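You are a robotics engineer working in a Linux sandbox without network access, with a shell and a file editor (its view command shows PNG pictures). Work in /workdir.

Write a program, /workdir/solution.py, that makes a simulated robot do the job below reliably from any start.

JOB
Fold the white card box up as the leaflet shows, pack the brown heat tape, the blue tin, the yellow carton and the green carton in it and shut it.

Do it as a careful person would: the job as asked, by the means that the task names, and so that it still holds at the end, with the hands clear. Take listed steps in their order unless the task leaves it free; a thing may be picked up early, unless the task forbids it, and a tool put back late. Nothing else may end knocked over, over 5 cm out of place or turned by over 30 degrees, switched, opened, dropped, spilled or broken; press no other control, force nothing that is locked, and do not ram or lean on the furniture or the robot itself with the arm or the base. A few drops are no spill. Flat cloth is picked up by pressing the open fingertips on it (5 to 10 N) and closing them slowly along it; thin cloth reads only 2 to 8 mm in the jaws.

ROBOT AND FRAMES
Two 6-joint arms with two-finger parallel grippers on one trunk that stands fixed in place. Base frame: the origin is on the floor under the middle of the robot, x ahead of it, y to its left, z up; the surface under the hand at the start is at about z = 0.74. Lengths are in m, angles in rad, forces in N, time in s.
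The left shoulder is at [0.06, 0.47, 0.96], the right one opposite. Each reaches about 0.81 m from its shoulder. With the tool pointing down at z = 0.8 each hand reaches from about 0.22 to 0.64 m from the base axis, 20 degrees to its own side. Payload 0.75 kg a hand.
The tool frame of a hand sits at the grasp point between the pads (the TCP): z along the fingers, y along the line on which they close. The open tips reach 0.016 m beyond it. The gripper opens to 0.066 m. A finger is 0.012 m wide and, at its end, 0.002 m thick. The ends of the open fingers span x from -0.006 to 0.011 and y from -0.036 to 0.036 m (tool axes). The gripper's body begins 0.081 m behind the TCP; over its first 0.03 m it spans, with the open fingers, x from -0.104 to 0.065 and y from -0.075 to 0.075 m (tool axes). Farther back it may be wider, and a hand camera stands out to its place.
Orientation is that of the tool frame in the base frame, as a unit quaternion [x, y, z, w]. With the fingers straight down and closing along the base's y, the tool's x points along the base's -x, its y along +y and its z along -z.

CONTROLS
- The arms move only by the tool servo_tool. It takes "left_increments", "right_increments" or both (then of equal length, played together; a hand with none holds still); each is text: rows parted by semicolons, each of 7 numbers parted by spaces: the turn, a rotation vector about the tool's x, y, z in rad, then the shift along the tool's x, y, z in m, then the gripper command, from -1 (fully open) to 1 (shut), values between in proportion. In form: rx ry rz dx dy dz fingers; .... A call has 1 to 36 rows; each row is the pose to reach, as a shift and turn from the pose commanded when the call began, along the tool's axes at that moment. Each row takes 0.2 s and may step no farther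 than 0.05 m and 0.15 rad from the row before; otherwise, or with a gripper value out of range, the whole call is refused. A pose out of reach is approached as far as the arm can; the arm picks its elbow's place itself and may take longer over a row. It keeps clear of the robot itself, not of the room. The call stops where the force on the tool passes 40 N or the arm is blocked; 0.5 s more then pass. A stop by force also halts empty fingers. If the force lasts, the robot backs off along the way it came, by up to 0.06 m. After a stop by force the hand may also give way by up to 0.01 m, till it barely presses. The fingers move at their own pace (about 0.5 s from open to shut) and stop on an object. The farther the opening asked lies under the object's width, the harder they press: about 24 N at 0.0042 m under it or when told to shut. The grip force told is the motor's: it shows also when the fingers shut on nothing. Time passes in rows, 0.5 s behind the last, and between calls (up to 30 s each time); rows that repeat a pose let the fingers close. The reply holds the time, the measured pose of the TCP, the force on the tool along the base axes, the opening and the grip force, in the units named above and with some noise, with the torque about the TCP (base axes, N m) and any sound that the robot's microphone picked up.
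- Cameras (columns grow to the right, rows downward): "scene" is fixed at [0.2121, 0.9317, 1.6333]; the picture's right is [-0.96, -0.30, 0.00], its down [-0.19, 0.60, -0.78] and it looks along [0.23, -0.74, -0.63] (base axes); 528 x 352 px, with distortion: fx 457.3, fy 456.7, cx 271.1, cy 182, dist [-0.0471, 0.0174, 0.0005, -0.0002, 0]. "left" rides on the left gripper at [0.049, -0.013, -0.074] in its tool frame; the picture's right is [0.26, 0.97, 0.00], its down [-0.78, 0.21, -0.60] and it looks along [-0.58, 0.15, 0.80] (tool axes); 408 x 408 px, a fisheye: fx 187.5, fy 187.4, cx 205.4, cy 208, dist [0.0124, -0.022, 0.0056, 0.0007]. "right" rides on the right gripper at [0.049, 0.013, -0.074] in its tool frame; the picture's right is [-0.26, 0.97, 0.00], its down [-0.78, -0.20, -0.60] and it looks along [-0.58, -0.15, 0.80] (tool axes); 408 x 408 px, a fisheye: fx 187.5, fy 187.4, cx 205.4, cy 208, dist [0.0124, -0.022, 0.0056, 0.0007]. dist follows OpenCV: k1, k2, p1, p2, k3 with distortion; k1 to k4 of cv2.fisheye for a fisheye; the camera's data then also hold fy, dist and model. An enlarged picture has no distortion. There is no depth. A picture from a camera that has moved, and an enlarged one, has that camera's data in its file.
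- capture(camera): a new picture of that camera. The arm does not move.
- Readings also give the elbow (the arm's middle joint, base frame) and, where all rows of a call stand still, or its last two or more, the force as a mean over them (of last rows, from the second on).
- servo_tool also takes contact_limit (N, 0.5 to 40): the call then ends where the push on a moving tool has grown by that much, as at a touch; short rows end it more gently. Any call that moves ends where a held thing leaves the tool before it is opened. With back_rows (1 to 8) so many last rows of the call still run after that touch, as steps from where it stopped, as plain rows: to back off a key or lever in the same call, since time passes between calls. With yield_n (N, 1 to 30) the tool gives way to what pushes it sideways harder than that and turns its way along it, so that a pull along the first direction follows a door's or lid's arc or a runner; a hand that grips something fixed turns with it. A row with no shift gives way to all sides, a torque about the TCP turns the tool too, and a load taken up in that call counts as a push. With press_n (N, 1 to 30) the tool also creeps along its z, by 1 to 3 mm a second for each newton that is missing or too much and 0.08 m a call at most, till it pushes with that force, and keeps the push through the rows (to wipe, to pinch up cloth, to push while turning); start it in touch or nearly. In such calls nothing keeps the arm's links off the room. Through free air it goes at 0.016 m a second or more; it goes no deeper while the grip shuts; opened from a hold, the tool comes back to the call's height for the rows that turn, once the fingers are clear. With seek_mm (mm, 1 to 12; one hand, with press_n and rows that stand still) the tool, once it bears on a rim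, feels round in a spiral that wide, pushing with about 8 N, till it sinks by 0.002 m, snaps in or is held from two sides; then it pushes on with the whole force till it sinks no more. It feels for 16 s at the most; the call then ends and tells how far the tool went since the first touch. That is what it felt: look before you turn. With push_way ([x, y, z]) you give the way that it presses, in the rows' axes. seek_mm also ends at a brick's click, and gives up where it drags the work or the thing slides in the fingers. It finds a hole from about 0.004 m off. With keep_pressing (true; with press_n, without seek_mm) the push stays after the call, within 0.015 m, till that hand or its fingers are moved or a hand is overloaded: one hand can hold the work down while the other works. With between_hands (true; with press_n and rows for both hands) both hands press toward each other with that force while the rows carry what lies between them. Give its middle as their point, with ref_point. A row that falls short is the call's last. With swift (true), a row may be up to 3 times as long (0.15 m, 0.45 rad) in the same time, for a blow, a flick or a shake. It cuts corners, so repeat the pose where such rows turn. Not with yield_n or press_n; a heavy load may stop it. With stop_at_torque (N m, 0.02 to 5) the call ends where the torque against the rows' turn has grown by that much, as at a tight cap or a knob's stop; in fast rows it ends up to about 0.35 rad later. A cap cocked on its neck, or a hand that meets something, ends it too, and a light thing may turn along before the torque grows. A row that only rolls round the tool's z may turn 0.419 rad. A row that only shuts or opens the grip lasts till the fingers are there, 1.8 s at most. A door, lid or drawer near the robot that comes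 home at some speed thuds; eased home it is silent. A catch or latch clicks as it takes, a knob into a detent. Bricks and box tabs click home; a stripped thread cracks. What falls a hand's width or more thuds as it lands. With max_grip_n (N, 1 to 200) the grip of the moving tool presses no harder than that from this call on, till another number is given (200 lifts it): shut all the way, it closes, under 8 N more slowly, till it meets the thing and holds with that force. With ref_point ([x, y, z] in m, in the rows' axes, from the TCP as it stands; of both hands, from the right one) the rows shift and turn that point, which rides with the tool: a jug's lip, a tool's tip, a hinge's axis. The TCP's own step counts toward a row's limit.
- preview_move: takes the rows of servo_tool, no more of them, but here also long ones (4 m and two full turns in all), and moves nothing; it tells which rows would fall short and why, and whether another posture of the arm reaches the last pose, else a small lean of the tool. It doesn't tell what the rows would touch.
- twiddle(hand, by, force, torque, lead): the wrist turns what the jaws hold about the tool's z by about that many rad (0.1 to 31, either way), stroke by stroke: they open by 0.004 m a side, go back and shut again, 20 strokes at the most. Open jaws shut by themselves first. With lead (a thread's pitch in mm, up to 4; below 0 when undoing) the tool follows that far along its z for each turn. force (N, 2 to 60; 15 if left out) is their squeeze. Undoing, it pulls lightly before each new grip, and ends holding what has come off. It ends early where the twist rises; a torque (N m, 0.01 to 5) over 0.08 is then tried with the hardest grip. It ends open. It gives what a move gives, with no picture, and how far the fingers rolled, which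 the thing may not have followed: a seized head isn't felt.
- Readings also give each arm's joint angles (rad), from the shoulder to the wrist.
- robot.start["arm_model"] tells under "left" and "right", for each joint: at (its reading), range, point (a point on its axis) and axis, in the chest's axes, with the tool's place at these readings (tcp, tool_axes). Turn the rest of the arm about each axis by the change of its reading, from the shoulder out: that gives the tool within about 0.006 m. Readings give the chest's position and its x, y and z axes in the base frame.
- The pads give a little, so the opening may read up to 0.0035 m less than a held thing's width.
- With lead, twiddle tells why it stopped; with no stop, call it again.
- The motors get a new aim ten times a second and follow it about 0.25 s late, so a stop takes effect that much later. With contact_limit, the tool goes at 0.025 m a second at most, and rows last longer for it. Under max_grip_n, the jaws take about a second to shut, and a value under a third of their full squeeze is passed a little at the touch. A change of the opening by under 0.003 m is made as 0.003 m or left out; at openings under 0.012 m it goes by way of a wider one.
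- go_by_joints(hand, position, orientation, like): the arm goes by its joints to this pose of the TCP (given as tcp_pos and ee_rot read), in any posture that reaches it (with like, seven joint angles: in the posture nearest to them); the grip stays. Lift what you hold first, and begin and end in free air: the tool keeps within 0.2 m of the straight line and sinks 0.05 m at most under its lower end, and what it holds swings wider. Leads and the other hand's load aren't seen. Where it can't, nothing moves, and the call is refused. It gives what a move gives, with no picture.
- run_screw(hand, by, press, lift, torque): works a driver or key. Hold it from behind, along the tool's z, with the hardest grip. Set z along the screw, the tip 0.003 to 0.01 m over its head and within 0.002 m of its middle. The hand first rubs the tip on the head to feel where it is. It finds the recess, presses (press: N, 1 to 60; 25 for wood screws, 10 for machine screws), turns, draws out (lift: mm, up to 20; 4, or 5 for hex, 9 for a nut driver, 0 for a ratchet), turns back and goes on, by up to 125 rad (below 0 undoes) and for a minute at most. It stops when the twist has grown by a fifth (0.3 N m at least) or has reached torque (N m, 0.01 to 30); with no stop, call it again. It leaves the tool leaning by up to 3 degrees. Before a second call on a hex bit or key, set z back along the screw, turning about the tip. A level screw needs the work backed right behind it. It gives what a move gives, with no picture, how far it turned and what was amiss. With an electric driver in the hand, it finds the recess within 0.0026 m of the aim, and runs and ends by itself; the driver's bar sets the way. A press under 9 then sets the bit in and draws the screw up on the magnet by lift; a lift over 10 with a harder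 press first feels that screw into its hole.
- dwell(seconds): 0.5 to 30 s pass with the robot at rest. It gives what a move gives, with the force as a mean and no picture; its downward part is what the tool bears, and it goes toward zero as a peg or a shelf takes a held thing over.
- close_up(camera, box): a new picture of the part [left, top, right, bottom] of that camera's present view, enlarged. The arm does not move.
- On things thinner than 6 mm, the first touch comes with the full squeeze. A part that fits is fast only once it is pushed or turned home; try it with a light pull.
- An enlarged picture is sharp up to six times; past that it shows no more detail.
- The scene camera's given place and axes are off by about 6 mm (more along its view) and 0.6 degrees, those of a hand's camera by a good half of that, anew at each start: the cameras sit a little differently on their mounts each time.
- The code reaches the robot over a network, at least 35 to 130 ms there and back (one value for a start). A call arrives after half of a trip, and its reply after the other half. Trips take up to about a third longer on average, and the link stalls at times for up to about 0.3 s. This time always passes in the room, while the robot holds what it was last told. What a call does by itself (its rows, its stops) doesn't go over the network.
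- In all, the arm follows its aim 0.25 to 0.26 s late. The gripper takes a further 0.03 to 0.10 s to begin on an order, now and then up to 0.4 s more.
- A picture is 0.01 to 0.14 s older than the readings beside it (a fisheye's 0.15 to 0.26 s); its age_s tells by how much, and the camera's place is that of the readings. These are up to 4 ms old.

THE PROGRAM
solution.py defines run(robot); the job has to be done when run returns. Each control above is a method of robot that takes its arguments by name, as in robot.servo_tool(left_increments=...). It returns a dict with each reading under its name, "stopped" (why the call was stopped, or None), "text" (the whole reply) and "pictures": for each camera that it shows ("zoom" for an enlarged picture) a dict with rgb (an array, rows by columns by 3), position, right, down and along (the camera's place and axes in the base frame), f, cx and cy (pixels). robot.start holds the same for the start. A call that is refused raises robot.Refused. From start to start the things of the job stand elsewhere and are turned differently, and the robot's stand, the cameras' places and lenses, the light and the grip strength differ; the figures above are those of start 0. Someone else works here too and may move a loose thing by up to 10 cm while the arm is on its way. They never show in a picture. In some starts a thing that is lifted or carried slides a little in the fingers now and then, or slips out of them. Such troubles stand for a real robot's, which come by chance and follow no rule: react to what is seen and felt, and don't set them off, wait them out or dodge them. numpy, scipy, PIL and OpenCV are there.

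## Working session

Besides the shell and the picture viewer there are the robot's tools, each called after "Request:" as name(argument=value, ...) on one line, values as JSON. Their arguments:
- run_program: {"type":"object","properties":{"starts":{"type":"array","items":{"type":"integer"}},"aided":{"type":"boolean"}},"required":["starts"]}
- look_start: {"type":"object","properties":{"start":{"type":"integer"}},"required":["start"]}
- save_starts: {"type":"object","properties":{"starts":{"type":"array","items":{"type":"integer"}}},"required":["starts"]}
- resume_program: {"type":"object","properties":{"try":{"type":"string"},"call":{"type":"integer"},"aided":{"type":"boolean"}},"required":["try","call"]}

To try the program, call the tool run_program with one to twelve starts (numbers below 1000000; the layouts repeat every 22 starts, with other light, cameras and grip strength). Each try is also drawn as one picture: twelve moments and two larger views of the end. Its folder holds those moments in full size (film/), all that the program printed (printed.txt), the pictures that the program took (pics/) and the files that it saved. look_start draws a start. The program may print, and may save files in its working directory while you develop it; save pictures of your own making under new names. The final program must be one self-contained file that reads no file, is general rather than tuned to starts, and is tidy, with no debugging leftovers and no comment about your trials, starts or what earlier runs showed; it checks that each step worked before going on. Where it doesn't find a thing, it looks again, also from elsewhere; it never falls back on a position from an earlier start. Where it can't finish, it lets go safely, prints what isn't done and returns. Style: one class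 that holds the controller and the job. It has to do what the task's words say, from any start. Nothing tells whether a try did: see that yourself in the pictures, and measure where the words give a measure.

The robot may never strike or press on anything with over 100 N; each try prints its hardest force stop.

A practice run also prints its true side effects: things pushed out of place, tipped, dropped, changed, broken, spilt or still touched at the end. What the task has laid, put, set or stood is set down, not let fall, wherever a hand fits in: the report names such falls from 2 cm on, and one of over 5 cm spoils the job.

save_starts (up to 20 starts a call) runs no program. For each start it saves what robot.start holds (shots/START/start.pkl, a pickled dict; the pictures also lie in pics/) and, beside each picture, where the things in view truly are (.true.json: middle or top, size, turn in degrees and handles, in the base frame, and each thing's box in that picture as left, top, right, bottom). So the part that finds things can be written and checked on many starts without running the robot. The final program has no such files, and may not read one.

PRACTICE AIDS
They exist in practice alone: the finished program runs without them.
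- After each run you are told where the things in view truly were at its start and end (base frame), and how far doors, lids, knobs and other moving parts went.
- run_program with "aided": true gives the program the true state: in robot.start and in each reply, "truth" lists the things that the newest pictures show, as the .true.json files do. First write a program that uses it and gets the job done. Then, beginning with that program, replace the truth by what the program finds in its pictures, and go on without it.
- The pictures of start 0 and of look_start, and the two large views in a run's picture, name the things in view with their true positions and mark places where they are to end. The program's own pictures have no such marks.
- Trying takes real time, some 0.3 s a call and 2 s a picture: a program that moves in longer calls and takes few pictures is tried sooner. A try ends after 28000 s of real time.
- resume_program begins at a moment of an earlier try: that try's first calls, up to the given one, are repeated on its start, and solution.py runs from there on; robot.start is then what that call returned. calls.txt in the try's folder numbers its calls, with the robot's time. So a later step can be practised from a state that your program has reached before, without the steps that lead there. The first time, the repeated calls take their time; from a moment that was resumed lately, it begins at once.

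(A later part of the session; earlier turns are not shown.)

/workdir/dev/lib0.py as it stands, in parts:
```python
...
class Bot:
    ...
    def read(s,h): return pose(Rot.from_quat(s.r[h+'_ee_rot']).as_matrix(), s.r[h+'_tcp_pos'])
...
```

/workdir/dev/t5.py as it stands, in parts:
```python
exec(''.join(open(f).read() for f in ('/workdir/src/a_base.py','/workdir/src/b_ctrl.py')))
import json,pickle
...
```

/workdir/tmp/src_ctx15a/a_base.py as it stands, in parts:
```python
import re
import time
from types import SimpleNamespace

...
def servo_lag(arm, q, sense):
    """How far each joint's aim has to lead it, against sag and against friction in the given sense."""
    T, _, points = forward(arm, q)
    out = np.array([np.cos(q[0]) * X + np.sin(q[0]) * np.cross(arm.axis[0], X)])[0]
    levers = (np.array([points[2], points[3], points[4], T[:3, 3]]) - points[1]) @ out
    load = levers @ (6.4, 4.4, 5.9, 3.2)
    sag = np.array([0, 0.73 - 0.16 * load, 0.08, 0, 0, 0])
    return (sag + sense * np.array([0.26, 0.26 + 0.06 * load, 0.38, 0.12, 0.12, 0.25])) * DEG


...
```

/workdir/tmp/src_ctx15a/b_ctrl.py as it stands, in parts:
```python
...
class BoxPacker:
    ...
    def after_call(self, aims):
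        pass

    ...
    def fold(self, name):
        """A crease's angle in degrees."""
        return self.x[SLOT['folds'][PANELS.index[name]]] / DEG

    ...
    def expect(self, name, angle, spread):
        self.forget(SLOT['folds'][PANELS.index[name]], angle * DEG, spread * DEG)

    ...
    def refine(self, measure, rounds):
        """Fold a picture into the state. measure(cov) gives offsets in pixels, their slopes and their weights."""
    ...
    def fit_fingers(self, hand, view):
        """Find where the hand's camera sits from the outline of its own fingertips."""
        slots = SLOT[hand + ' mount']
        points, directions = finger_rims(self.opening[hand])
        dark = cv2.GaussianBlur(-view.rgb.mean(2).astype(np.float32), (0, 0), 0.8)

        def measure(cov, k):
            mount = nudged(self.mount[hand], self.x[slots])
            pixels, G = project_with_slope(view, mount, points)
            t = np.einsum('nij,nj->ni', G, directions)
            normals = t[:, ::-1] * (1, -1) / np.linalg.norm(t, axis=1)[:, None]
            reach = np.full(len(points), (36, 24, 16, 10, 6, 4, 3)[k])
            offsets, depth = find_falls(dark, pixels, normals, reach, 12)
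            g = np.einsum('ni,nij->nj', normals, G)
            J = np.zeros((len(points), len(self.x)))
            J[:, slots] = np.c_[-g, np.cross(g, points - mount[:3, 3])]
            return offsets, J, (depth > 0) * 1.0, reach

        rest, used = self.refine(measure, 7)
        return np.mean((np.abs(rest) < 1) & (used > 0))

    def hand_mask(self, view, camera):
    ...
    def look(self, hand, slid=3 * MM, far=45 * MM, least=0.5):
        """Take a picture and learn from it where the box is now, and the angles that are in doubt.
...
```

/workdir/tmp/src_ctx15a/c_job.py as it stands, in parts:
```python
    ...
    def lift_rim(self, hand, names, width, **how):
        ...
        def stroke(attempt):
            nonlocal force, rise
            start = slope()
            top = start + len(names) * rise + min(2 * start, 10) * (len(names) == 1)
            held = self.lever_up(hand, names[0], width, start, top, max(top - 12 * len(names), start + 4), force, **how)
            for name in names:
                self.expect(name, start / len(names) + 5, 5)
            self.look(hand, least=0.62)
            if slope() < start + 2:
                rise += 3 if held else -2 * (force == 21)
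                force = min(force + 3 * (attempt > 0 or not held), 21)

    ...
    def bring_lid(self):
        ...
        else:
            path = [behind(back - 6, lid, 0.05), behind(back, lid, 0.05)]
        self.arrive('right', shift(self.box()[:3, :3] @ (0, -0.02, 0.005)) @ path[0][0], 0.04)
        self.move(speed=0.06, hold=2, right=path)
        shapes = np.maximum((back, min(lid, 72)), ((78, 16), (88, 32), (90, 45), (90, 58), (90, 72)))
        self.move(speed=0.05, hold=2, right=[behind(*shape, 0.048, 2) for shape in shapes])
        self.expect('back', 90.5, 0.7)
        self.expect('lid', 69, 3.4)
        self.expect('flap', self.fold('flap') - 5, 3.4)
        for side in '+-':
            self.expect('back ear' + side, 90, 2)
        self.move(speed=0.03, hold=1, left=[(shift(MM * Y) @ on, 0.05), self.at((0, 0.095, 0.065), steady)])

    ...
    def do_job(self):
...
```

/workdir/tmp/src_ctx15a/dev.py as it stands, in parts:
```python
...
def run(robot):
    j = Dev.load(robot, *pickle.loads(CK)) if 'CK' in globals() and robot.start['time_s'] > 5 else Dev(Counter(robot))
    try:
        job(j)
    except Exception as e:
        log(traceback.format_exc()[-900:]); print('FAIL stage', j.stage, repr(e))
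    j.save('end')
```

```bash
cd /workdir; sed -n 681,1000p src/c_job.py; cat src/dev.py; cat exp/all.py
```

```text
    # ------------------------------------------------------------ the things to pack

    def find_items(self, packed=()):
        """Look over the table, from one place after another, till the things have been seen, but for those packed."""
        best = {item.name: 0.55 * (item.name in packed) for item in self.items}
        for hand, ahead in (('left', 22), ('right', 22), ('left', 0), ('right', 0), ('left', -15), ('right', 35)):
            self.overlook(hand, ahead)
            view = self.picture(hand)
            for item in self.items:
                place, fill = self.see_item(view, item, np.array([0.48, 0.05, TABLE_Z]), 0.36)
                self.tell(item, place, fill)
                if fill > best[item.name]:
                    best[item.name] = fill
                    self.record(item, place)
            if min(best.values()) > 0.5:
                break
        missing = [name for name, fill in best.items() if fill < 0.33]
        if missing:
            raise Trouble(f'the {missing[0]} cannot be found')
        self.free_x = max(self.free_x, *(item.pose[0, 3] for item in self.items))

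    def in_sight(self, view):
        """How many of the things a picture shows in their places."""
        return sum(self.see_item(view, item, item.pose[:3, 3], 0.01)[1] > 0.3 for item in self.items)

    def record(self, item, place):
        """Note where a thing lies, with its foot on the box's floor or on the table, whichever is under it."""
        inside = covers(0, apply(inv(self.box()), place[None, :3, 3]))[0]
        item.pose = shift((TABLE_Z + inside * CARD - place[2, 3]) * Z) @ place
        item.in_box = inv(self.box()) @ item.pose if inside else None

    def grasp(self, place, heading, lean, height=4 * MM):
        """Tool pose at a thing in this place, leaning towards the heading, where the hand's camera is."""
        R = turn(Z * heading) @ turn(Y * lean * DEG) @ axes(-Z, X)
        return pose(R, place[:3, 3] + (height + 5 * MM * np.sin(lean * DEG)) * Z - R @ TIP)

    def room(self, hand, tool, opening, item):
        """How much room a hand has in this pose among the box, the other things and the stands behind them."""
        if not in_reach(self.arm[hand], tool):
            return -np.inf
        fingers, body = apply(tool, finger_points(opening)), apply(tool, HAND_BODY)
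        fingers = np.r_[fingers, apply(tool, np.linspace(-0.5, 0.5, 27)[:, None] * opening * Y)]
        frames, others = self.frames(), [other for other in self.items if other is not item]
        return min(distance_to_box(frames, fingers[fingers[:, 2] > TABLE_Z + 0.012]), distance_to_box(frames, body) - 6 * MM,
                   body[:, 2].min() - TABLE_Z - 0.02, self.free_x + 0.04 - (body[:, 0] - 0.55 * (body[:, 2] - TABLE_Z)).max(),
                   *(distance_to_item(other, fingers) for other in others))

    def carry_path(self, start, goal, hold):
        """Tool poses that take a thing just over the height of the box's walls, and round the raised lid."""
        start, over = (shift((TABLE_Z + CARRY - place[2, 3]) * Z) @ place for place in (start, goal))
        box, path = self.box(), [self.grasp(start, hold.heading, hold.lean)]
        u, v, _ = apply(inv(box), start[:3, 3])
        if v < -0.17 and u < 0.16:
            path.append(self.lifted(hold.hand, shift((0.16 - u) * box[:3, 0]) @ path[0], 0))
        if v < -0.06:
            beside = shift(box[:3, :3] @ (0.125 - u, -0.05 - v, 0)) @ start
            heading = rotvec(goal)[2] + SIDE[hold.hand] * 115 * DEG
            path.append(self.lifted(hold.hand, self.grasp(beside, heading, max(hold.lean, hold.end)), 0))
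        return path + [self.grasp(over, hold.turned, hold.end)]

    def way_is_free(self, item, start, goal, hold):
        """Whether the hand and the thing in it get past the box's panels."""
        path, frames = self.carry_path(start, goal, hold), self.frames()
        held = apply(inv(path[0]), item_rim(item, start) + (TABLE_Z + CARRY - start[2, 3]) * Z)
        tools = (blend(a, b, t) for a, b in zip(path, path[1:]) for t in np.linspace(0, 1, 12))
        return all(distance_to_box(frames, apply(tool, held)) > 2 * MM and distance_to_box(frames, apply(tool, HAND_BODY)) > 7 * MM
                   for tool in tools)

    def best_hold(self, item, start, goal, carried):
        """The hand, and its heading and lean at the start and at the goal, that leave most room; None if there is none."""
        def costs(hand, place, heading, opening):
            rooms = {lean: self.room(hand, self.grasp(place, heading, lean, height), opening, item) for lean in leans}
            return {lean: abs(lean - 12) / 2 + 6 * max(6 - room / MM, 0) for lean, room in rooms.items() if room > 0}

        options = []
        leans, height = (range(0, 31, 6), 4 * MM) if carried else (range(0, 46, 9), ITEM_HEIGHT)
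        openings = item.width + np.array([14, 6]) * MM if carried else (item.span, item.span)
        for hand in HANDS:
            home = np.arctan2(*(self.arm[hand].point[1] - start[:3, 3])[1::-1])
            headings = home + np.arange(-3, 4) * 20 * DEG
            if carried and not item.round:
                headings = rotvec(start)[2] + np.array([0, np.pi])
            for heading in (h for h in headings if abs(wrap(h - home)) < 110 * DEG):
                turned = rotvec(goal)[2] + SIDE[hand] * np.pi / 2 if carried else heading
                starts = costs(hand, start, heading, openings[0])
                ends = costs(hand, goal, turned, openings[1]) if starts else {}
                options += [SimpleNamespace(cost=starts[a] + ends[b] + abs(a - b) + 8 * abs(wrap(heading - turned)), hand=hand,
                                            heading=heading, turned=turned, lean=a, end=b, height=height, opening=openings[0])
                            for a in starts for b in ends if not carried or abs(a - b) < 7]
        options.sort(key=lambda option: option.cost)
        return next((hold for hold in options if not carried or self.way_is_free(item, start, goal, hold)), None)

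    def see_again(self, hand, item, near):
        """Where a thing lies that should be near this pose. Glare can hide it, so the camera may try another side."""
        here, seen = self.planned(hand), []
        for roll in (0, 35, -35):
            if roll:
                self.travel(hand, [(self.lifted(hand, here @ pose(turn(Z * roll * DEG)), 15 * MM), JAW_MAX)], hold=3)
            seen.append(self.see_item(self.picture(hand), item, near[:3, 3], 0.04))
            self.tell(item, *seen[-1])
            if not 0.1 < seen[-1][1] < 0.65:
                break
        place, fill = max(seen, key=lambda found: found[1])
        if fill < 0.35:
            raise Setback('it is not where it was')
        return place

    def approach(self, item, hold):
        """Bring a hand down to a thing, after a close look has shown that it still lies there."""
        hand = hold.hand
        self.note_plan(item, hold)
        self.stand_by(OTHER[hand])
        self.reach(hand, self.lifted(hand, self.grasp(item.pose, hold.heading, hold.lean), 45 * MM), JAW_MAX, hold=3)
        place = self.see_again(hand, item, item.pose)
        turned = 0 if item.round else wrap(2 * rotvec(place @ inv(item.pose))[2]) / 2
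        if np.linalg.norm(gap(place, item.pose)[:3]) > 12 * MM or abs(turned) > 12 * DEG:
            raise Setback('it has been moved')
        self.record(item, place)
        hold.heading += turned
        self.move(speed=0.06, hold=1, **{hand: (self.grasp(place, hold.heading, hold.lean, 23 * MM), hold.opening)})
        self.settle(hand, within=1.5 * MM)
        self.move(speed=0.04, hold=1, **{hand: self.grasp(place, hold.heading, hold.lean, hold.height)})
        self.settle(hand, within=2 * MM, tries=1)
        self.note('at', hand)

    def leave(self, hand, item, place):
        """Lift a hand off a thing, and see where that has come to lie."""
        start = self.planned(hand)
        self.move(speed=0.08, hold=3, **{hand: [start, self.lifted(hand, start, 45 * MM), (self.lifted(hand, start, 60 * MM), JAW_MAX)]})
        self.record(item, self.see_again(hand, item, place))

    def free_track(self, item, step):
        """Whether a thing can slide so far without meeting the box, the other things or what lies around."""
        x, y, _ = item.pose[:3, 3] + step
        if x > self.free_x or not min(-0.16, item.pose[1, 3]) <= y <= max(0.25, item.pose[1, 3]):
            return False
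        track = np.concatenate([item_rim(item, shift(t * step) @ item.pose) for t in np.linspace(0.3, 1, 6)])
        return (all(distance_to_item(other, track) > 3 * MM for other in self.items if other is not item)
                and distance_to_box(self.frames(), track + CARD / 2 * Z) > 2 * MM)

    def shove(self, item, suits):
        """Slide a thing under the fingertips to the nearest free place that suits."""
        ways = [turn(Z * angle) @ X for angle in np.arange(0, 360, 15) * DEG]
        for step in (far * way for far in np.arange(0.015, 0.17, 0.01) for way in ways):
            goal = shift(step) @ item.pose
            hold = self.free_track(item, step) and suits(goal) and self.best_hold(item, item.pose, goal, carried=False)
            if hold:
                break
        else:
            raise Trouble(f'there is no free place for the {item.name}')
        self.approach(item, hold)
        start, end = self.planned(hold.hand), self.grasp(goal, hold.heading, hold.end, hold.height)
        push = 2 * unit(step) - 5 * Z
        self.move(speed=0.05, hold=2, **{hold.hand: [(start, None, -5 * Z), (blend(start, end, 0.1), None, push), (end, None, push)]})
        self.note('shoved', hold.hand)
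        self.leave(hold.hand, item, goal)

    def holds(self, hand, item):
        return -6 * MM < self.opening[hand] - item.width < 5 * MM

    def lower(self, hand, tool):
        self.move(speed=0.05, hold=1, **{hand: [shift(40 * MM * Z) @ tool, shift(22 * MM * Z) @ tool]})
        self.settle(hand, within=1.2 * MM)
        self.move(speed=0.03, hold=2, **{hand: [tool, (tool, 0, -2 * Z)]})
        self.note('down', hand)

    def release(self, hand, item, place):
        self.carrying = False
        self.move(speed=0.03, hold=3, **{hand: (self.planned(hand), item.width + 6 * MM)})
        self.leave(hand, item, place)

    def carry(self, item, goal, hold):
        """Take a thing, carry it just over the height of the box's walls, and set it down at the goal.

        If the box is no longer there, or something is in the way, the thing is put back where it lay."""
        def check():
            if not self.holds(hand, item):
                raise Setback('it is not in the fingers')

        hand, box = hold.hand, self.box()
        self.approach(item, hold)
        origin, taken = item.pose, self.planned(hand)
        self.move(hold=6, grip=ITEM_GRIP, **{hand: (taken, 0)})
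        self.note('gripped', hand, item.width)
        check()
        self.carrying = True
        path = [shift(self.miss(hand)[2] * Z) @ stop for stop in self.carry_path(origin, goal, hold)]
        in_hand = apply(inv(self.tool(hand)), origin[:3, 3]) * (1, 0, 1)
        try:
            self.move(speed=0.1, hold=3, **{hand: path})
            check()
            self.look(hand, 1.5 * MM, least=0.45)
            if not self.lies_at(box, 10 * MM):
                raise Setback('the box has been moved')
            goal = self.box() @ inv(box) @ goal
            down = self.grasp(goal, hold.turned, hold.end)
            self.lower(hand, shift(goal[:3, 3] - apply(down, in_hand)) @ down)
        except Setback:
            if self.holds(hand, item):
                self.move(speed=0.08, **{hand: [(stop, 0) for stop in path[::-1]]})
                self.lower(hand, taken)
                self.release(hand, item, origin)
            raise
        item.moves += 1
        self.release(hand, item, goal)

    def bring(self, what, item, done, move):
        """Move a thing till it is where it is wanted, finding everything anew if it gets lost on the way."""
        def step(attempt):
            try:
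                move(item)
            except Setback as setback:
                print(f'{what}: {setback}')
                self.withdraw()
                self.find_box()
                self.find_items([other.name for other in self.items if other is not item and other.in_box is not None])

        self.until(what, lambda: done(item), step, tries=8)

    def clear_way(self, places):
        """Set aside the things that lie where the blank or the fingers will be at these working places."""
        poses = [blend(a, b, t) for a, b in zip([self.box()] + places, places) for t in np.linspace(0.2, 1, 5)]
        swept = np.concatenate([apply(box, RIMS.at) for box in poses] + [apply(box, FINGER_SPOTS) for box in places])
        for item in self.items:
            self.bring(f'setting the {item.name} aside', item, lambda item: distance_to_item(item, swept) > 3 * MM,
                       lambda item: self.shove(item, lambda place: distance_to_item(item, swept, place) > 10 * MM))

    def inside(self, item, place):
        u, v = np.abs(apply(inv(self.box()), item_corners(item, place))[:, :2] - (0, -5 * MM)).max(0)
        return u < 70 * MM and v < 63 * MM

    def slot(self, item):
        """The place in the box that is nearest to the one meant for a thing, and as free of the others as can be."""
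        def cost(step):
            place = self.box() @ pose(turn(Z * np.pi / 2), (*(item.slot + step), CARD / 2))
            room = min(distance_to_item(other, item_rim(item, place)) for other in self.items if other is not item)
            return np.linalg.norm(step) + 10 * max(4 * MM - room, 0) + (not self.inside(item, place))

        steps = np.arange(-0.036, 0.037, 0.003)
        return self.box() @ shift((*(item.slot + min(((u, v) for u in steps for v in steps), key=cost)), CARD / 2))

    def packed(self, item):
        """In its place in the box, or in the box where it cannot be put any better."""
        return self.inside(item, item.pose) and (item.moves > 2 or np.linalg.norm(gap(item.pose, self.slot(item))[:2]) < 7 * MM
                                                 or not self.best_hold(item, item.pose, self.slot(item), carried=True))

    def pack_item(self, item):
        def handy(place):
            nearby = [shift(5 * MM * way) @ place for way in (X, -X, Y, -Y)]
            return all(self.best_hold(item, start, goal, carried=True) for start in nearby)

        goal = self.slot(item)
        hold = self.best_hold(item, item.pose, goal, carried=True)
        if hold:
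            self.carry(item, goal, hold)
        else:
            self.shove(item, handy)

    def pack(self):
        self.find_items()
        for item in self.items:
            self.bring(f'packing the {item.name}', item, self.packed, self.pack_item)
        self.overlook('left')
        if self.in_sight(self.look('left')) < len(self.items):
            raise Setback('not everything is in the box')

    # ------------------------------------------------------------ the job

    def make_room(self):
        self.find_items()
        self.clear_way(PLACES)
        self.withdraw()

    def make_sides(self):
        self.make_room()
        self.slide_box(PLACES[0])
        self.fold_sides()

    def make_front(self):
        self.make_room()
        self.fold_front()

    def make_lid(self):
        self.make_room()
        self.slide_box(PLACES[1])
        self.crease_lid()
        self.slide_box(PLACES[2])
        self.until('raising the back wall', lambda: self.fold('back') > 22, self.raise_back, ['back', 'lid'])

    def shut(self):
        self.until('shutting the lid', lambda: self.fold('back') > 80 and self.fold('back') + self.fold('lid') > 174,
                   self.shut_lid, ['back', 'lid', 'flap'])

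    def see_through(self, what, step):
        """Whether a step of the job got done; after a mishap it is taken up again from how things stand."""
        for attempt in range(3):
            try:
                if attempt:
                    self.recover()
                step()
                self.save(what)
                return True
            except (Trouble, self.robot.Refused) as trouble:
                print(f'{what}: {trouble}')
        return False

    def do_job(self):
        steps = [('finding the blank', self.get_bearings), ('folding the sides', self.make_sides), ('folding the ears', self.fold_ears),
                 ('folding the front wall', self.make_front), ('folding the back wall and the lid', self.make_lid),
                 ('packing', self.pack), ('shutting the box', self.shut)][self.stage:]
        while steps and self.see_through(*steps[0]):
            steps.pop(0)
            self.stage += 1
        self.see_through('taking the hands away', self.withdraw)
        print('Not done: ' + ', '.join(what for what, _ in steps) if steps else 'The box is folded, packed and shut.')


# ================================================================ development only
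import pickle, os, sys, traceback
np.set_printoptions(precision=1, suppress=True, linewidth=200, floatmode='fixed')
TRUE_NAMES = {'front wall': 'front', 'wall top': 'top', 'inner wall': 'inner', 'back wall': 'back', 'lid': 'lid', 'lid flap': 'flap',
              'left side': 'side+', 'right side': 'side-', 'left front ear': 'front ear+', 'right front ear': 'front ear-',
              'left back ear': 'back ear+', 'right back ear': 'back ear-', 'left lid wing': 'wing+', 'right lid wing': 'wing-'}
SNAPS, LOOKS, LOG = {}, [], []
HELP, PEEK = False, False


def log(*a):
    LOG.append(' '.join(map(str, a)))


_print = print
def print(*a):
    log('PRINT', *a); _print(*a)


class Counter:
    def __init__(self, robot, n=0):
        self._r, self.n, self.last = robot, n, robot.start
        self.start, self.Refused = robot.start, robot.Refused

    def __getattr__(self, k):
        def f(**kw):
            self.n += 1
            self.last = getattr(self._r, k)(**kw)
            return self.last
        return f


class Dev(BoxPacker):
    verbose, stage = False, 0

    def truth(self):
        out = {}
        for t in self.robot.last.get('truth') or []:
            n = t['name'].replace('white card box ', '')
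            if n in TRUE_NAMES: out[TRUE_NAMES[n]] = t['now']
            elif t['name'] == 'white card box': out['box'] = t
            else: out[t['name']] = t
        return out

    def note_drift(self, hand, off):
        if (off > (4 * MM, .7 * DEG)).any(): log('   #%d drift %s %.1f mm %.2f deg' % (self.robot.n, hand[0], off[0] / MM, off[1] / DEG))

    def picture(self, hand):
        self.view = BoxPacker.picture(self, hand)
        return self.view

    def look(self, hand, slid=3 * MM, far=45 * MM, least=0.5):
        before = pickle.dumps(self.state()); failed = None; who = sys._getframe(1).f_code.co_name
        try: BoxPacker.look(self, hand, slid, far, least)
        except Setback as e: failed = e
        t, view, b = self.truth(), self.view, self.x[SLOT['box']]
        share = self.share
        LOOKS.append(dict(n=self.robot.n, who=who, hand=hand, slid=slid, far=far, least=least, state=before, truth=t))
        s = '#%d %s %s %.0f %.0f %.1f fit %.2f/%.0f' % (self.robot.n, who, hand[0], b[0] * 1000, b[1] * 1000, b[5] / DEG, share, view.rims.weight.sum())
        if 'box' in t:
            c = t['box']['centre']; yaw = wrap((t['box']['yaw'] - 180) * DEG)
            s += ' (T%+.0f %+.0f %+.0f%s)' % ((c[0] - b[0]) * 1000, (c[1] - b[1]) * 1000, (yaw - b[5]) / DEG, ' tilt %s' % t['box']['tilt'] if t['box']['tilt'] else '')
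        bad = False
        for n in PANELS.names[1:]:
            a = t.get(n, self.fold(n)); said = self.__dict__.setdefault('said', {})
            off = n in t and abs(self.fold(n) - a) > 2.5
            if abs(a - said.get(n, 0)) > 1.4 or off:
                s += ' | %s %s%.0f' % (n, '%.0f/T' % self.fold(n) if off else '' if n in t else '~', a); said[n] = a
            if HELP and n in t and abs(self.fold(n) - a) > 4: self.expect(n, a, 1.5); bad = True
        log(s + (' FAILED' if failed else '')); self.snap()
        if failed or bad: self.overlay(view, who)
        if failed and HELP and 'box' in t and np.linalg.norm(b[:2] - c[:2]) < .015 and slid < .03:
            for n in PANELS.names[1:]:
                if n in t: self.expect(n, t[n], 1)
            self.fit_box(view); failed = None
        if failed: raise failed
        return view

    def overlay(self, view, tag):
        im = cv2.resize(view.rgb[:, :, ::-1], None, fx=2, fy=2, interpolation=cv2.INTER_CUBIC)
        if hasattr(view, 'hit'):
            for p, hit in zip(view.rims.pixels, view.hit):
                cv2.circle(im, tuple(int(round((c + .5) * 2 - .5)) for c in p), 1, (0, 200, 0) if hit else (0, 0, 255), -1)
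        cv2.imwrite('o%03d_%s.jpg' % (self.robot.n, tag), im)

    def peek(self, hand, tag):
        if not PEEK: return
        n0 = len(self.heard); self.listen(self.robot.capture(camera=hand)); tag += self.heard[n0:]; t = self.truth(); said = self.__dict__.setdefault('said', {}); s = ''
        for n in PANELS.names[1:]:
            if n in t and abs(t[n] - said.get(n, 0)) > 1.4: s += ' | %s %.0f' % (n, t[n]); said[n] = t[n]
        if 'box' in t:
            d = (t['box']['centre'][:2] - self.box()[:2, 3]) * 1000
            s += ' (T%+.0f %+.0f%s)' % (*d, ' tilt %s' % t['box']['tilt'] if t['box']['tilt'] else '')
        log('  #%d %s%s' % (self.robot.n, tag, s)); self.snap()

    def tell(self, item, place, fill):
        t = self.truth().get(item.name); s = ''
        if t: s = ' (T%+.0f %+.0f %+.0f%s tilt %s)' % (*(t['centre'] - place[:3, 3] - .008 * Z) * 1000, '' if item.round else ' %+.0f' % (wrap(2 * (t['yaw'] * DEG - rotvec(place)[2])) / 2 / DEG), t['tilt'])
        log('  #%d %s %s %.0f %.0f fill %.2f%s box %s' % (self.robot.n, sys._getframe(1 + (sys._getframe(1).f_code.co_name == 'see_again')).f_code.co_name, item.name.split()[0], *place[:2, 3] * 1000, fill, s, apply(inv(self.box()), place[:3, 3])[:2] * 1000))

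    def note_plan(self, item, p):
        log('  plan', item.name, p.hand, 'heading %.0f>%.0f lean %d>%d cost %.0f' % (p.heading / DEG, p.turned / DEG, p.lean, p.end, p.cost))

    def after_call(self, aims):
        self.snap()
        if self.verbose:
            B = self.box()
            log('  #%d' % self.robot.n, *['%s tip %s miss %s w %.1f/%.0fN F %s' % (h[0], apply(inv(B) @ self.tool(h), TIP) * 1000, B[:3, :3].T @ self.miss(h) * 1000, self.opening[h] * 1000, self.reply[h + '_grip_force'], B[:3, :3].T @ self.reply[h + '_force']) for h in aims])
        for line in self.reply['text'].split('\n'):
            if any(w in line for w in ('sound', 'click', 'thud', 'heard', 'short')): log('  #%d' % self.robot.n, line[:200])
        if self.reply['stopped']: log('  #%d STOP' % self.robot.n, [f.name for f in traceback.extract_stack()][-5:-2], self.reply['stopped'][:100])

    def state(self):
        d = {k: v for k, v in self.__dict__.items() if k not in ('robot', 'view', 'reply', 'items')}
        d['reply'] = {k: v for k, v in self.reply.items() if k not in ('pictures', 'truth', 'arm_model')}
        d['items'] = [i.pose for i in self.items]; d['more'] = [(i.in_box, i.moves) for i in self.items]
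        return d

    def snap(self):
        SNAPS[self.robot.n] = pickle.dumps((self.robot.n, self.state()))

    def save(self, tag):
        self.snap(); log('CHECKPOINT', tag, 'call', self.robot.n, 't', self.reply['time_s'])
        import zlib
        open('snaps.z', 'wb').write(zlib.compress(pickle.dumps((SNAPS, LOOKS)), 1)); open('log.txt', 'w').write('\n'.join(LOG) + '\n')

    @classmethod
    def load(cls, robot, n, d):
        self = cls.__new__(cls); self.interrupted = set(); self.locked = (*FRONT, 'front ear+', 'front ear-', 'side+', 'side-') if d.get('seated') else (); self.__dict__.update(d); self.robot = Counter(robot, n); self.items = make_items()
        for i, p in zip(self.items, d['items']): i.pose = p
        for i, m in zip(self.items, d.get('more', [])): i.in_box, i.moves = m
        if d.get('seated'):
            for n in FRONT: self.expect(n, 89.5, .7)
            self.seated = False
        return self

    def note(self, tag, hand, expect=None):
        B = self.box()[:3, :3].T
        log('   #%d %s %s w %.1f%s/%.0fN miss %s F %s' % (self.robot.n, tag, hand[0], self.opening[hand] * 1000, '' if expect is None else '(%.1f)' % (expect * 1000), self.reply[hand + '_grip_force'], B @ self.miss(hand) * 1000, np.round(B @ self.reply[hand + '_force']).astype(int)))

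    def go(self):
        self.do_job()


def run(robot):
    j = Dev.load(robot, *pickle.loads(CK)) if 'CK' in globals() and robot.start['time_s'] > 5 else Dev(Counter(robot))
    try:
        job(j)
    except Exception as e:
        log(traceback.format_exc()[-900:]); print('FAIL stage', j.stage, repr(e))
    j.save('end')


def job(j):
    j.go()
```

```bash
cd /workdir; python3 - <<'E'
import re
p='src/c_job.py'; s=open(p).read()
def rep(a,b):
    global s
    assert s.count(a)==1,(a,s.count(a)); s=s.replace(a,b)
rep("self.expect('flap', self.fold('flap') - 5, 3.4)","self.expect('flap', 64, 3.4)")
rep("""            if not 0.1 < seen[-1][1] < 0.65:
                break""","""            if seen[-1][1] > 0.65:
                break""")
rep("self.look(hand, least=0.62)","self.look(hand, least=0.58)")
open(p,'w').write(s)
p='src/b_ctrl.py'; s=open(p).read()
rep("""        rest, used = self.refine(measure, 7)
        return np.mean((np.abs(rest) < 1) & (used > 0))
""","""        self.refine(measure, 7)
""")
open(p,'w').write(s)
p='src/a_base.py'; s=open(p).read()
rep("    out = np.array([np.cos(q[0]) * X + np.sin(q[0]) * np.cross(arm.axis[0], X)])[0]\n","    out = np.cos(q[0]) * X + np.sin(q[0]) * np.cross(arm.axis[0], X)\n")
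open(p,'w').write(s)
E
cat > final.py <<'E'
"""Builds the final solution from src/ without the development hooks: python3 final.py OUT"""
import re, sys
s = ''.join(open(f'src/{n}.py').read() for n in ('a_base', 'b_ctrl', 'c_job'))
def rep(a, b):
    global s
    assert s.count(a) == 1, (a, s.count(a)); s = s.replace(a, b)
rep('import time\n', '')
rep('    def after_call(self, aims):\n        pass\n\n', '')
rep('[self.stage:]', '')
hook = re.compile(r'\s*self\.(note|peek|tell|note_plan|note_drift|save|after_call)\(|\s*self\.stage \+= 1|\s*self\.share = ')
s = '\n'.join(l for l in s.split('\n') if not hook.match(l))
s = open('src/head.txt').read() + s.rstrip() + '\n\n\ndef run(robot):\n    BoxPacker(robot).do_job()\n'
open(sys.argv[1], 'w').write(s)
E
cat > src/head.txt <<'E'
"""Fold the white card box, pack the four things in it and shut it.

The box is modelled as rigid panels on creases. Its pose, the angles of its creases and the errors of the arms and
the hand cameras are estimated together from pictures, and each step is repeated till a picture shows its result.
"""
E
python3 final.py tmp/final.py; python3 -m py_compile tmp/final.py; python3 -m pyflakes tmp/final.py; grep -n "note\|peek\|tell(\|stage\|share\b\|time\b" tmp/final.py; wc tmp/final.py; awk 'length>140' tmp/final.py | wc -l; cat dev/t44.py; cat dev/off.py
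```

```text
825:        """Fit the box's outlines to a picture, starting from a guessed pose; gives the share of them that was found."""
885:            share = self.locate(view, slid)
888:            return SimpleNamespace(share=share, found=found.sum(), slid=slid, x=self.x, cov=self.cov, amiss=amiss)
891:            return other if other.share > fit.share + by and (other.found > fit.found + 3 or fit.share < 0.4) else fit
894:        if far and fit.share < 0.78:
898:        if fit.share < least:
908:        """Fit the box to a picture after it may have slid so far; gives the share of its outlines that was found."""
  1941  12824 104302 tmp/final.py
2
"""whole job, dry"""
exec(open('/workdir/dev/off.py').read())
Off.in_sight=lambda self,v:4*(self.fold('lid')<80)
Off.holds=lambda *a:True
def stroke(self,hand,names,width,**how):
    self.lever_up(hand,names[0],width,0,16,5,15,**how)
    for n in names: self.expect(n,10/len(names),1)
Off.lift_rim=stroke
for s in map(int,sys.argv[1:]):
    j=layout(s); j.talk=False; j.quiet=True; j.reply['left_grip_force']=j.reply['right_grip_force']=0
    Off.recover=lambda self,c=():traceback.print_stack() or sys.exit()
    j.do_job(); _print(s,j.robot.n,j.rows,j.plans)
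"""offline(start, box) -> a Dev whose moves are only checked for reach and clearance. usage: exec(open('dev/off.py').read())"""
import glob, pickle
exec(''.join(open(f).read() for f in sorted(glob.glob('/workdir/src/[a-c]_*.py'))) + open('/workdir/src/dev.py').read())
from scipy.spatial import ConvexHull, cKDTree
def _box(x, y, z, step=5):
    g = np.array(np.meshgrid(*[np.linspace(a, b, int((b - a) / step) + 2) for a, b in (x, y, z)])).reshape(3, -1).T
    lo, hi = g.min(0), g.max(0)
    return g[((g == lo) | (g == hi)).any(1)] * MM
BODY = {'rail': _box((-22, 22), (-75, 75), (-110, -81)), 'dummy': _box((-106, -55), (-22, 22), (-135, -84)), 'cam': _box((30, 65), (-25, 25), (-100, -66)), 'palm': _box((-40, 40), (-40, 40), (-230, -110))}
def hand_points(opening):
    out = dict(BODY)
    for s in (1, -1):
        r = finger_corners(s, opening).reshape(4, 4, 3); pts = []
        for a, b in zip(r, r[1:]):
            for t in np.linspace(0, 1, 14):
                c = a + t * (b - a)
                for i, k in ((0, 1), (1, 3), (3, 2), (2, 0)): pts += [c[i] + w * (c[k] - c[i]) for w in (0, .25, .5, .75)]
        out['f%+d' % s] = np.array(pts)
    return out
class Off(Dev):
    quiet = False; talk = True; working = (); current = None
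    def play(self, routes, hold=0, firm=False, grip=None):
        import inspect
        worst = {}
        def see(k, d, what):
            if k not in worst or d < worst[k][0]: worst[k] = (d, what)
        self.last_hand = list(routes)[0]; n = max(len(r) for r in routes.values()); self.rows += n + hold; self.robot.n += 1
        for k in range(n):
            was = {h: apply(self.tool(h), TIP) for h in routes}
            for h, rows in routes.items():
                self.plan[h], self.asked[h], self.push[h] = rows[min(k, len(rows) - 1)]
                self.q[h], self.opening[h] = self.plan[h], max(self.asked[h], 0)
                T, _, pts = forward(self.arm[h], self.q[h])
                self.elbow = min(self.elbow, self.q[h][2]); see('wristbend', abs(self.q[h][4]) / DEG * MM, h[0]); see('elbow', self.q[h][2] / DEG * MM, h[0])
            if self.quiet: continue
            P = {h: {n_: apply(self.tool(h), p) for n_, p in hand_points(self.opening[h]).items()} for h in HANDS}
            names = {h: np.concatenate([[n_] * len(p) for n_, p in P[h].items()]) for h in HANDS}
            A = {h: np.concatenate(list(P[h].values())) for h in HANDS}
            for h in HANDS:
                p = apply(inv(self.tool(h)), A[OTHER[h]])
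                for n_, b in BODY.items():
                    e = np.maximum(b.min(0) - p, p - b.max(0)); d = np.where(e.max(1) < 0, e.max(1), np.linalg.norm(np.maximum(e, 0), axis=1))
                    see('hands', d.min(), h[0] + n_ + '/' + names[OTHER[h]][d.argmin()])
            d, i = cKDTree(np.r_[P['left']['f+1'], P['left']['f-1']]).query(np.r_[P['right']['f+1'], P['right']['f-1']], distance_upper_bound=.04)
            if d.min() < 1: see('hands', d.min(), 'fingers')
            for h in routes:
                for n_ in BODY:
                    see('table', P[h][n_][:, 2].min() - TABLE_Z, h[0] + n_)
                    low = P[h][n_][P[h][n_][:, 2] < .842]
                    if len(low): see('stand', low[:, 0].min() - .172, h[0] + n_)
                    for i_, F in enumerate(self.frames()):
                        p = apply(inv(F), P[h][n_]); o = PANELS.outward[i_]
                        e = np.maximum((p[:, :2] @ o.T - (PANELS.outline[i_] * o).sum(1)).max(1), 0)
                        see('box', np.hypot(e, p[:, 2]).min(), h[0] + n_ + '/' + PANELS.names[i_])
                d = apply(self.tool(h), TIP) - was[h]; down = d[2] < -.8 * np.linalg.norm(d) and not self.push[h].any()
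                for i_, F in enumerate(self.frames()):
                    if not down or abs(F[2, 2]) > .98 and F[2, 3] < TABLE_Z + .01 or (PANELS.names[i_] in self.working and not down): continue
                    p = apply(inv(F), np.r_[P[h]['f+1'], P[h]['f-1']]); o = PANELS.outward[i_]
                    e = np.maximum((p[:, :2] @ o.T - (PANELS.outline[i_] * o).sum(1)).max(1), 0)
                    see('F:' + PANELS.names[i_], np.hypot(e, p[:, 2]).min() - CARD / 2, h[0])
                if self.items[0].pose is not None:
                    fing = np.r_[P[h]['f+1'], P[h]['f-1']]
                    for it in self.items:
                        if it is not self.current: see('I', distance_to_item(it, A[h]), h[0] + it.name[:2])
                    if self.current is not None:
                        see('FB', distance_to_box(self.frames(), fing[fing[:, 2] > TABLE_Z + .012]), h[0])
                    if self.carrying:
                        if self.inhand is None: self.inhand = inv(self.inhand_tool) @ self.current.pose
                        r = item_rim(self.current, self.tool(h) @ self.inhand)
                        if r[:, 2].min() > TABLE_Z + .012: see('CB', distance_to_box(self.frames(), np.r_[r, r + .008 * Z]), self.current.name[:2])
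                    else: self.inhand, self.inhand_tool = None, self.tool(h)
        lim = {'hands': 30, 'table': 30, 'stand': 20, 'box': 15, 'wristbend': 15, 'elbow': 35}
        bad = ['%s %.0f %s' % (k, d * 1000, w) for k, (d, w) in worst.items() if d * 1000 < lim.get(k, 6)]
        for k, (d, w) in worst.items():
            if k not in self.worst or d < self.worst[k][0]: self.worst[k] = (d, w, inspect.stack()[2].function)
        if bad and self.talk: print('  ', [f.function for f in inspect.stack()[1:4]][::-1], inspect.stack()[2].lineno, '; '.join(bad))
    def take(self, r):
        if r is not None: Dev.take(self, r)
    def note(self, *a, **k): pass
    def settle(self, *a, **k): pass
    def note_drift(self, *a): pass
    def look(self, hand, slid=0, far=0, least=0):
        self.robot.n += 1; self.pics += 1
        d = np.diag(self.cov).copy(); d[SLOT['folds']] = 1e-6; self.cov = np.diag(d)
    def picture(self, hand): self.robot.n += 1; self.pics += 1
    def learn_white(self, view): pass
    def fit_fingers(self, *a): pass
    def tell(self, *a): pass
    def check_hold(self, *a): pass
    def note_plan(self, item, p):
        self.current = item
        self.plans.append('%s%s %s %.0f l%d>%d c%.0f' % ('SHOVE ' * (p.height > .01), item.name[:2], p.hand[0], p.heading / DEG, p.lean, p.end, p.cost))
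    def see_item(self, view, item, centre, span):
        return (item.pose if span > .1 else shift(centre)), 1
    def see_again(self, hand, item, near):
        self.robot.n += 1; self.pics += 1
        return near @ pose(turn(Z * np.pi / 2)) if sys._getframe(2).f_code.co_name == 'carry' and near is not item.pose else near
    def roll_front(self, k):
        Dev.roll_front(self, k); self.heard = 'click click'
        for n, a in zip(FRONT, LOCKED): self.expect(n, a, 1)
    def recover(self, c): raise Trouble('setback')
    def find_box(self): raise Trouble('setback')
    def peek(self, *a, **k): pass
    def save(self, tag):
        if self.talk: print('--', tag, 'calls', self.robot.n, 'rows', self.rows, 'pics', self.pics)
def offline(start=7, box=(.39, .06, -5)):
    j = Off(Counter(SimpleNamespace(start=pickle.load(open('/workdir/shots/%d/start.pkl' % start, 'rb')), Refused=Exception, dwell=lambda **k: None, close_up=lambda **k: {'pictures': {'zoom': pickle.load(open('/workdir/shots/0/start.pkl', 'rb'))['pictures']['left']}})))
    j.x[SLOT['box'][[0, 1, 5]]] = box[0], box[1], box[2] * DEG
    j.rows, j.elbow, j.worst, j.pics, j.plans = 0, 9, {}, 0, []
    for h, s in (('left', 1), ('right', -1)):
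        j.q[h] = j.joints_for(h, pose(axes(-Z, s * Y), (0.3, s * 0.4, 0.98))); j.start_from_rest(h)
    return j
def scan(fn, boxes, folds={}, quiet=False):
    for b in boxes:
        j = offline(7, b); j.talk = False; j.quiet = quiet
        for n, a in folds.items(): j.expect(n, a, 1)
        try: fn(j); end = 'ok'
        except Trouble as e:
            import traceback; end = 'FAIL ' + '>'.join(f.name for f in traceback.extract_tb(e.__traceback__)[1:])
        lim = {'hands': 30, 'table': 30, 'stand': 20, 'box': 15, 'wristbend': 25, 'elbow': 45}
        print(b, end, '; '.join('%s %.0f %s@%s' % (k, d * 1000, w, f) for k, (d, w, f) in j.worst.items() if d * 1000 < lim.get(k, 6)))

import json
def layout(s):
    T = {t['name']: t for c in ('scene', 'left', 'right') for t in json.load(open('/workdir/shots/%d/pics/000_%s.true.json' % (s, c)))['things']}
    t = T['white card box']; j = offline(s, (*t['centre'][:2], wrap((t['yaw'] - 180) * DEG) / DEG))
    for it in j.items: it.pose = pose(turn(Z * T[it.name]['yaw'] * DEG), (*T[it.name]['centre'][:2], TABLE_Z))
    return j

import zlib
def run_data(prefix):
    """snaps, looks, and {call number: picture dict} of a run"""
    d = glob.glob('/workdir/runs/%s*' % prefix)[0] if '_start' not in prefix else '/workdir/runs/' + prefix
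    S, L = pickle.loads(zlib.decompress(open(d + '/snaps.z', 'rb').read()))
    calls = [int(l.split()[0]) for l in open(d + '/calls.txt') if l.split()[-1] in ('capture', 'close_up')]
    files = sorted(f for f in glob.glob(d + '/pics/*.png') if '/000_' not in f)
    return S, L, dict(zip(calls[-len(files):], files))
def load_pic(f):
    p = json.load(open(f[:-3] + 'json')); p['rgb'] = cv2.imread(f)[:, :, ::-1].copy(); return p
def restore(blob, cls=None):
    st = pickle.loads(blob); st = st if isinstance(st, tuple) else (0, st)
    return (cls or Dev).load(SimpleNamespace(start={}, Refused=Exception), *st)
python3.13: No module named pyflakes
```

```bash
cd /workdir; ls runs | tail -30; ls start0/pics
```

```text
082_start39
082_start41
082_start42
082_start43
082_start46
082_start47
083_start34
083_start35
083_start37
083_start38
083_start39
083_start43
083_start44
083_start45
083_start46
083_start48
083_start49
083_start50
084_start35
084_start39
084_start51
084_start52
084_start53
084_start54
084_start55
084_start56
084_start57
084_start58
084_start59
084_start60
000_left.json
000_left.png
000_right.json
000_right.png
000_scene.json
000_scene.png
```

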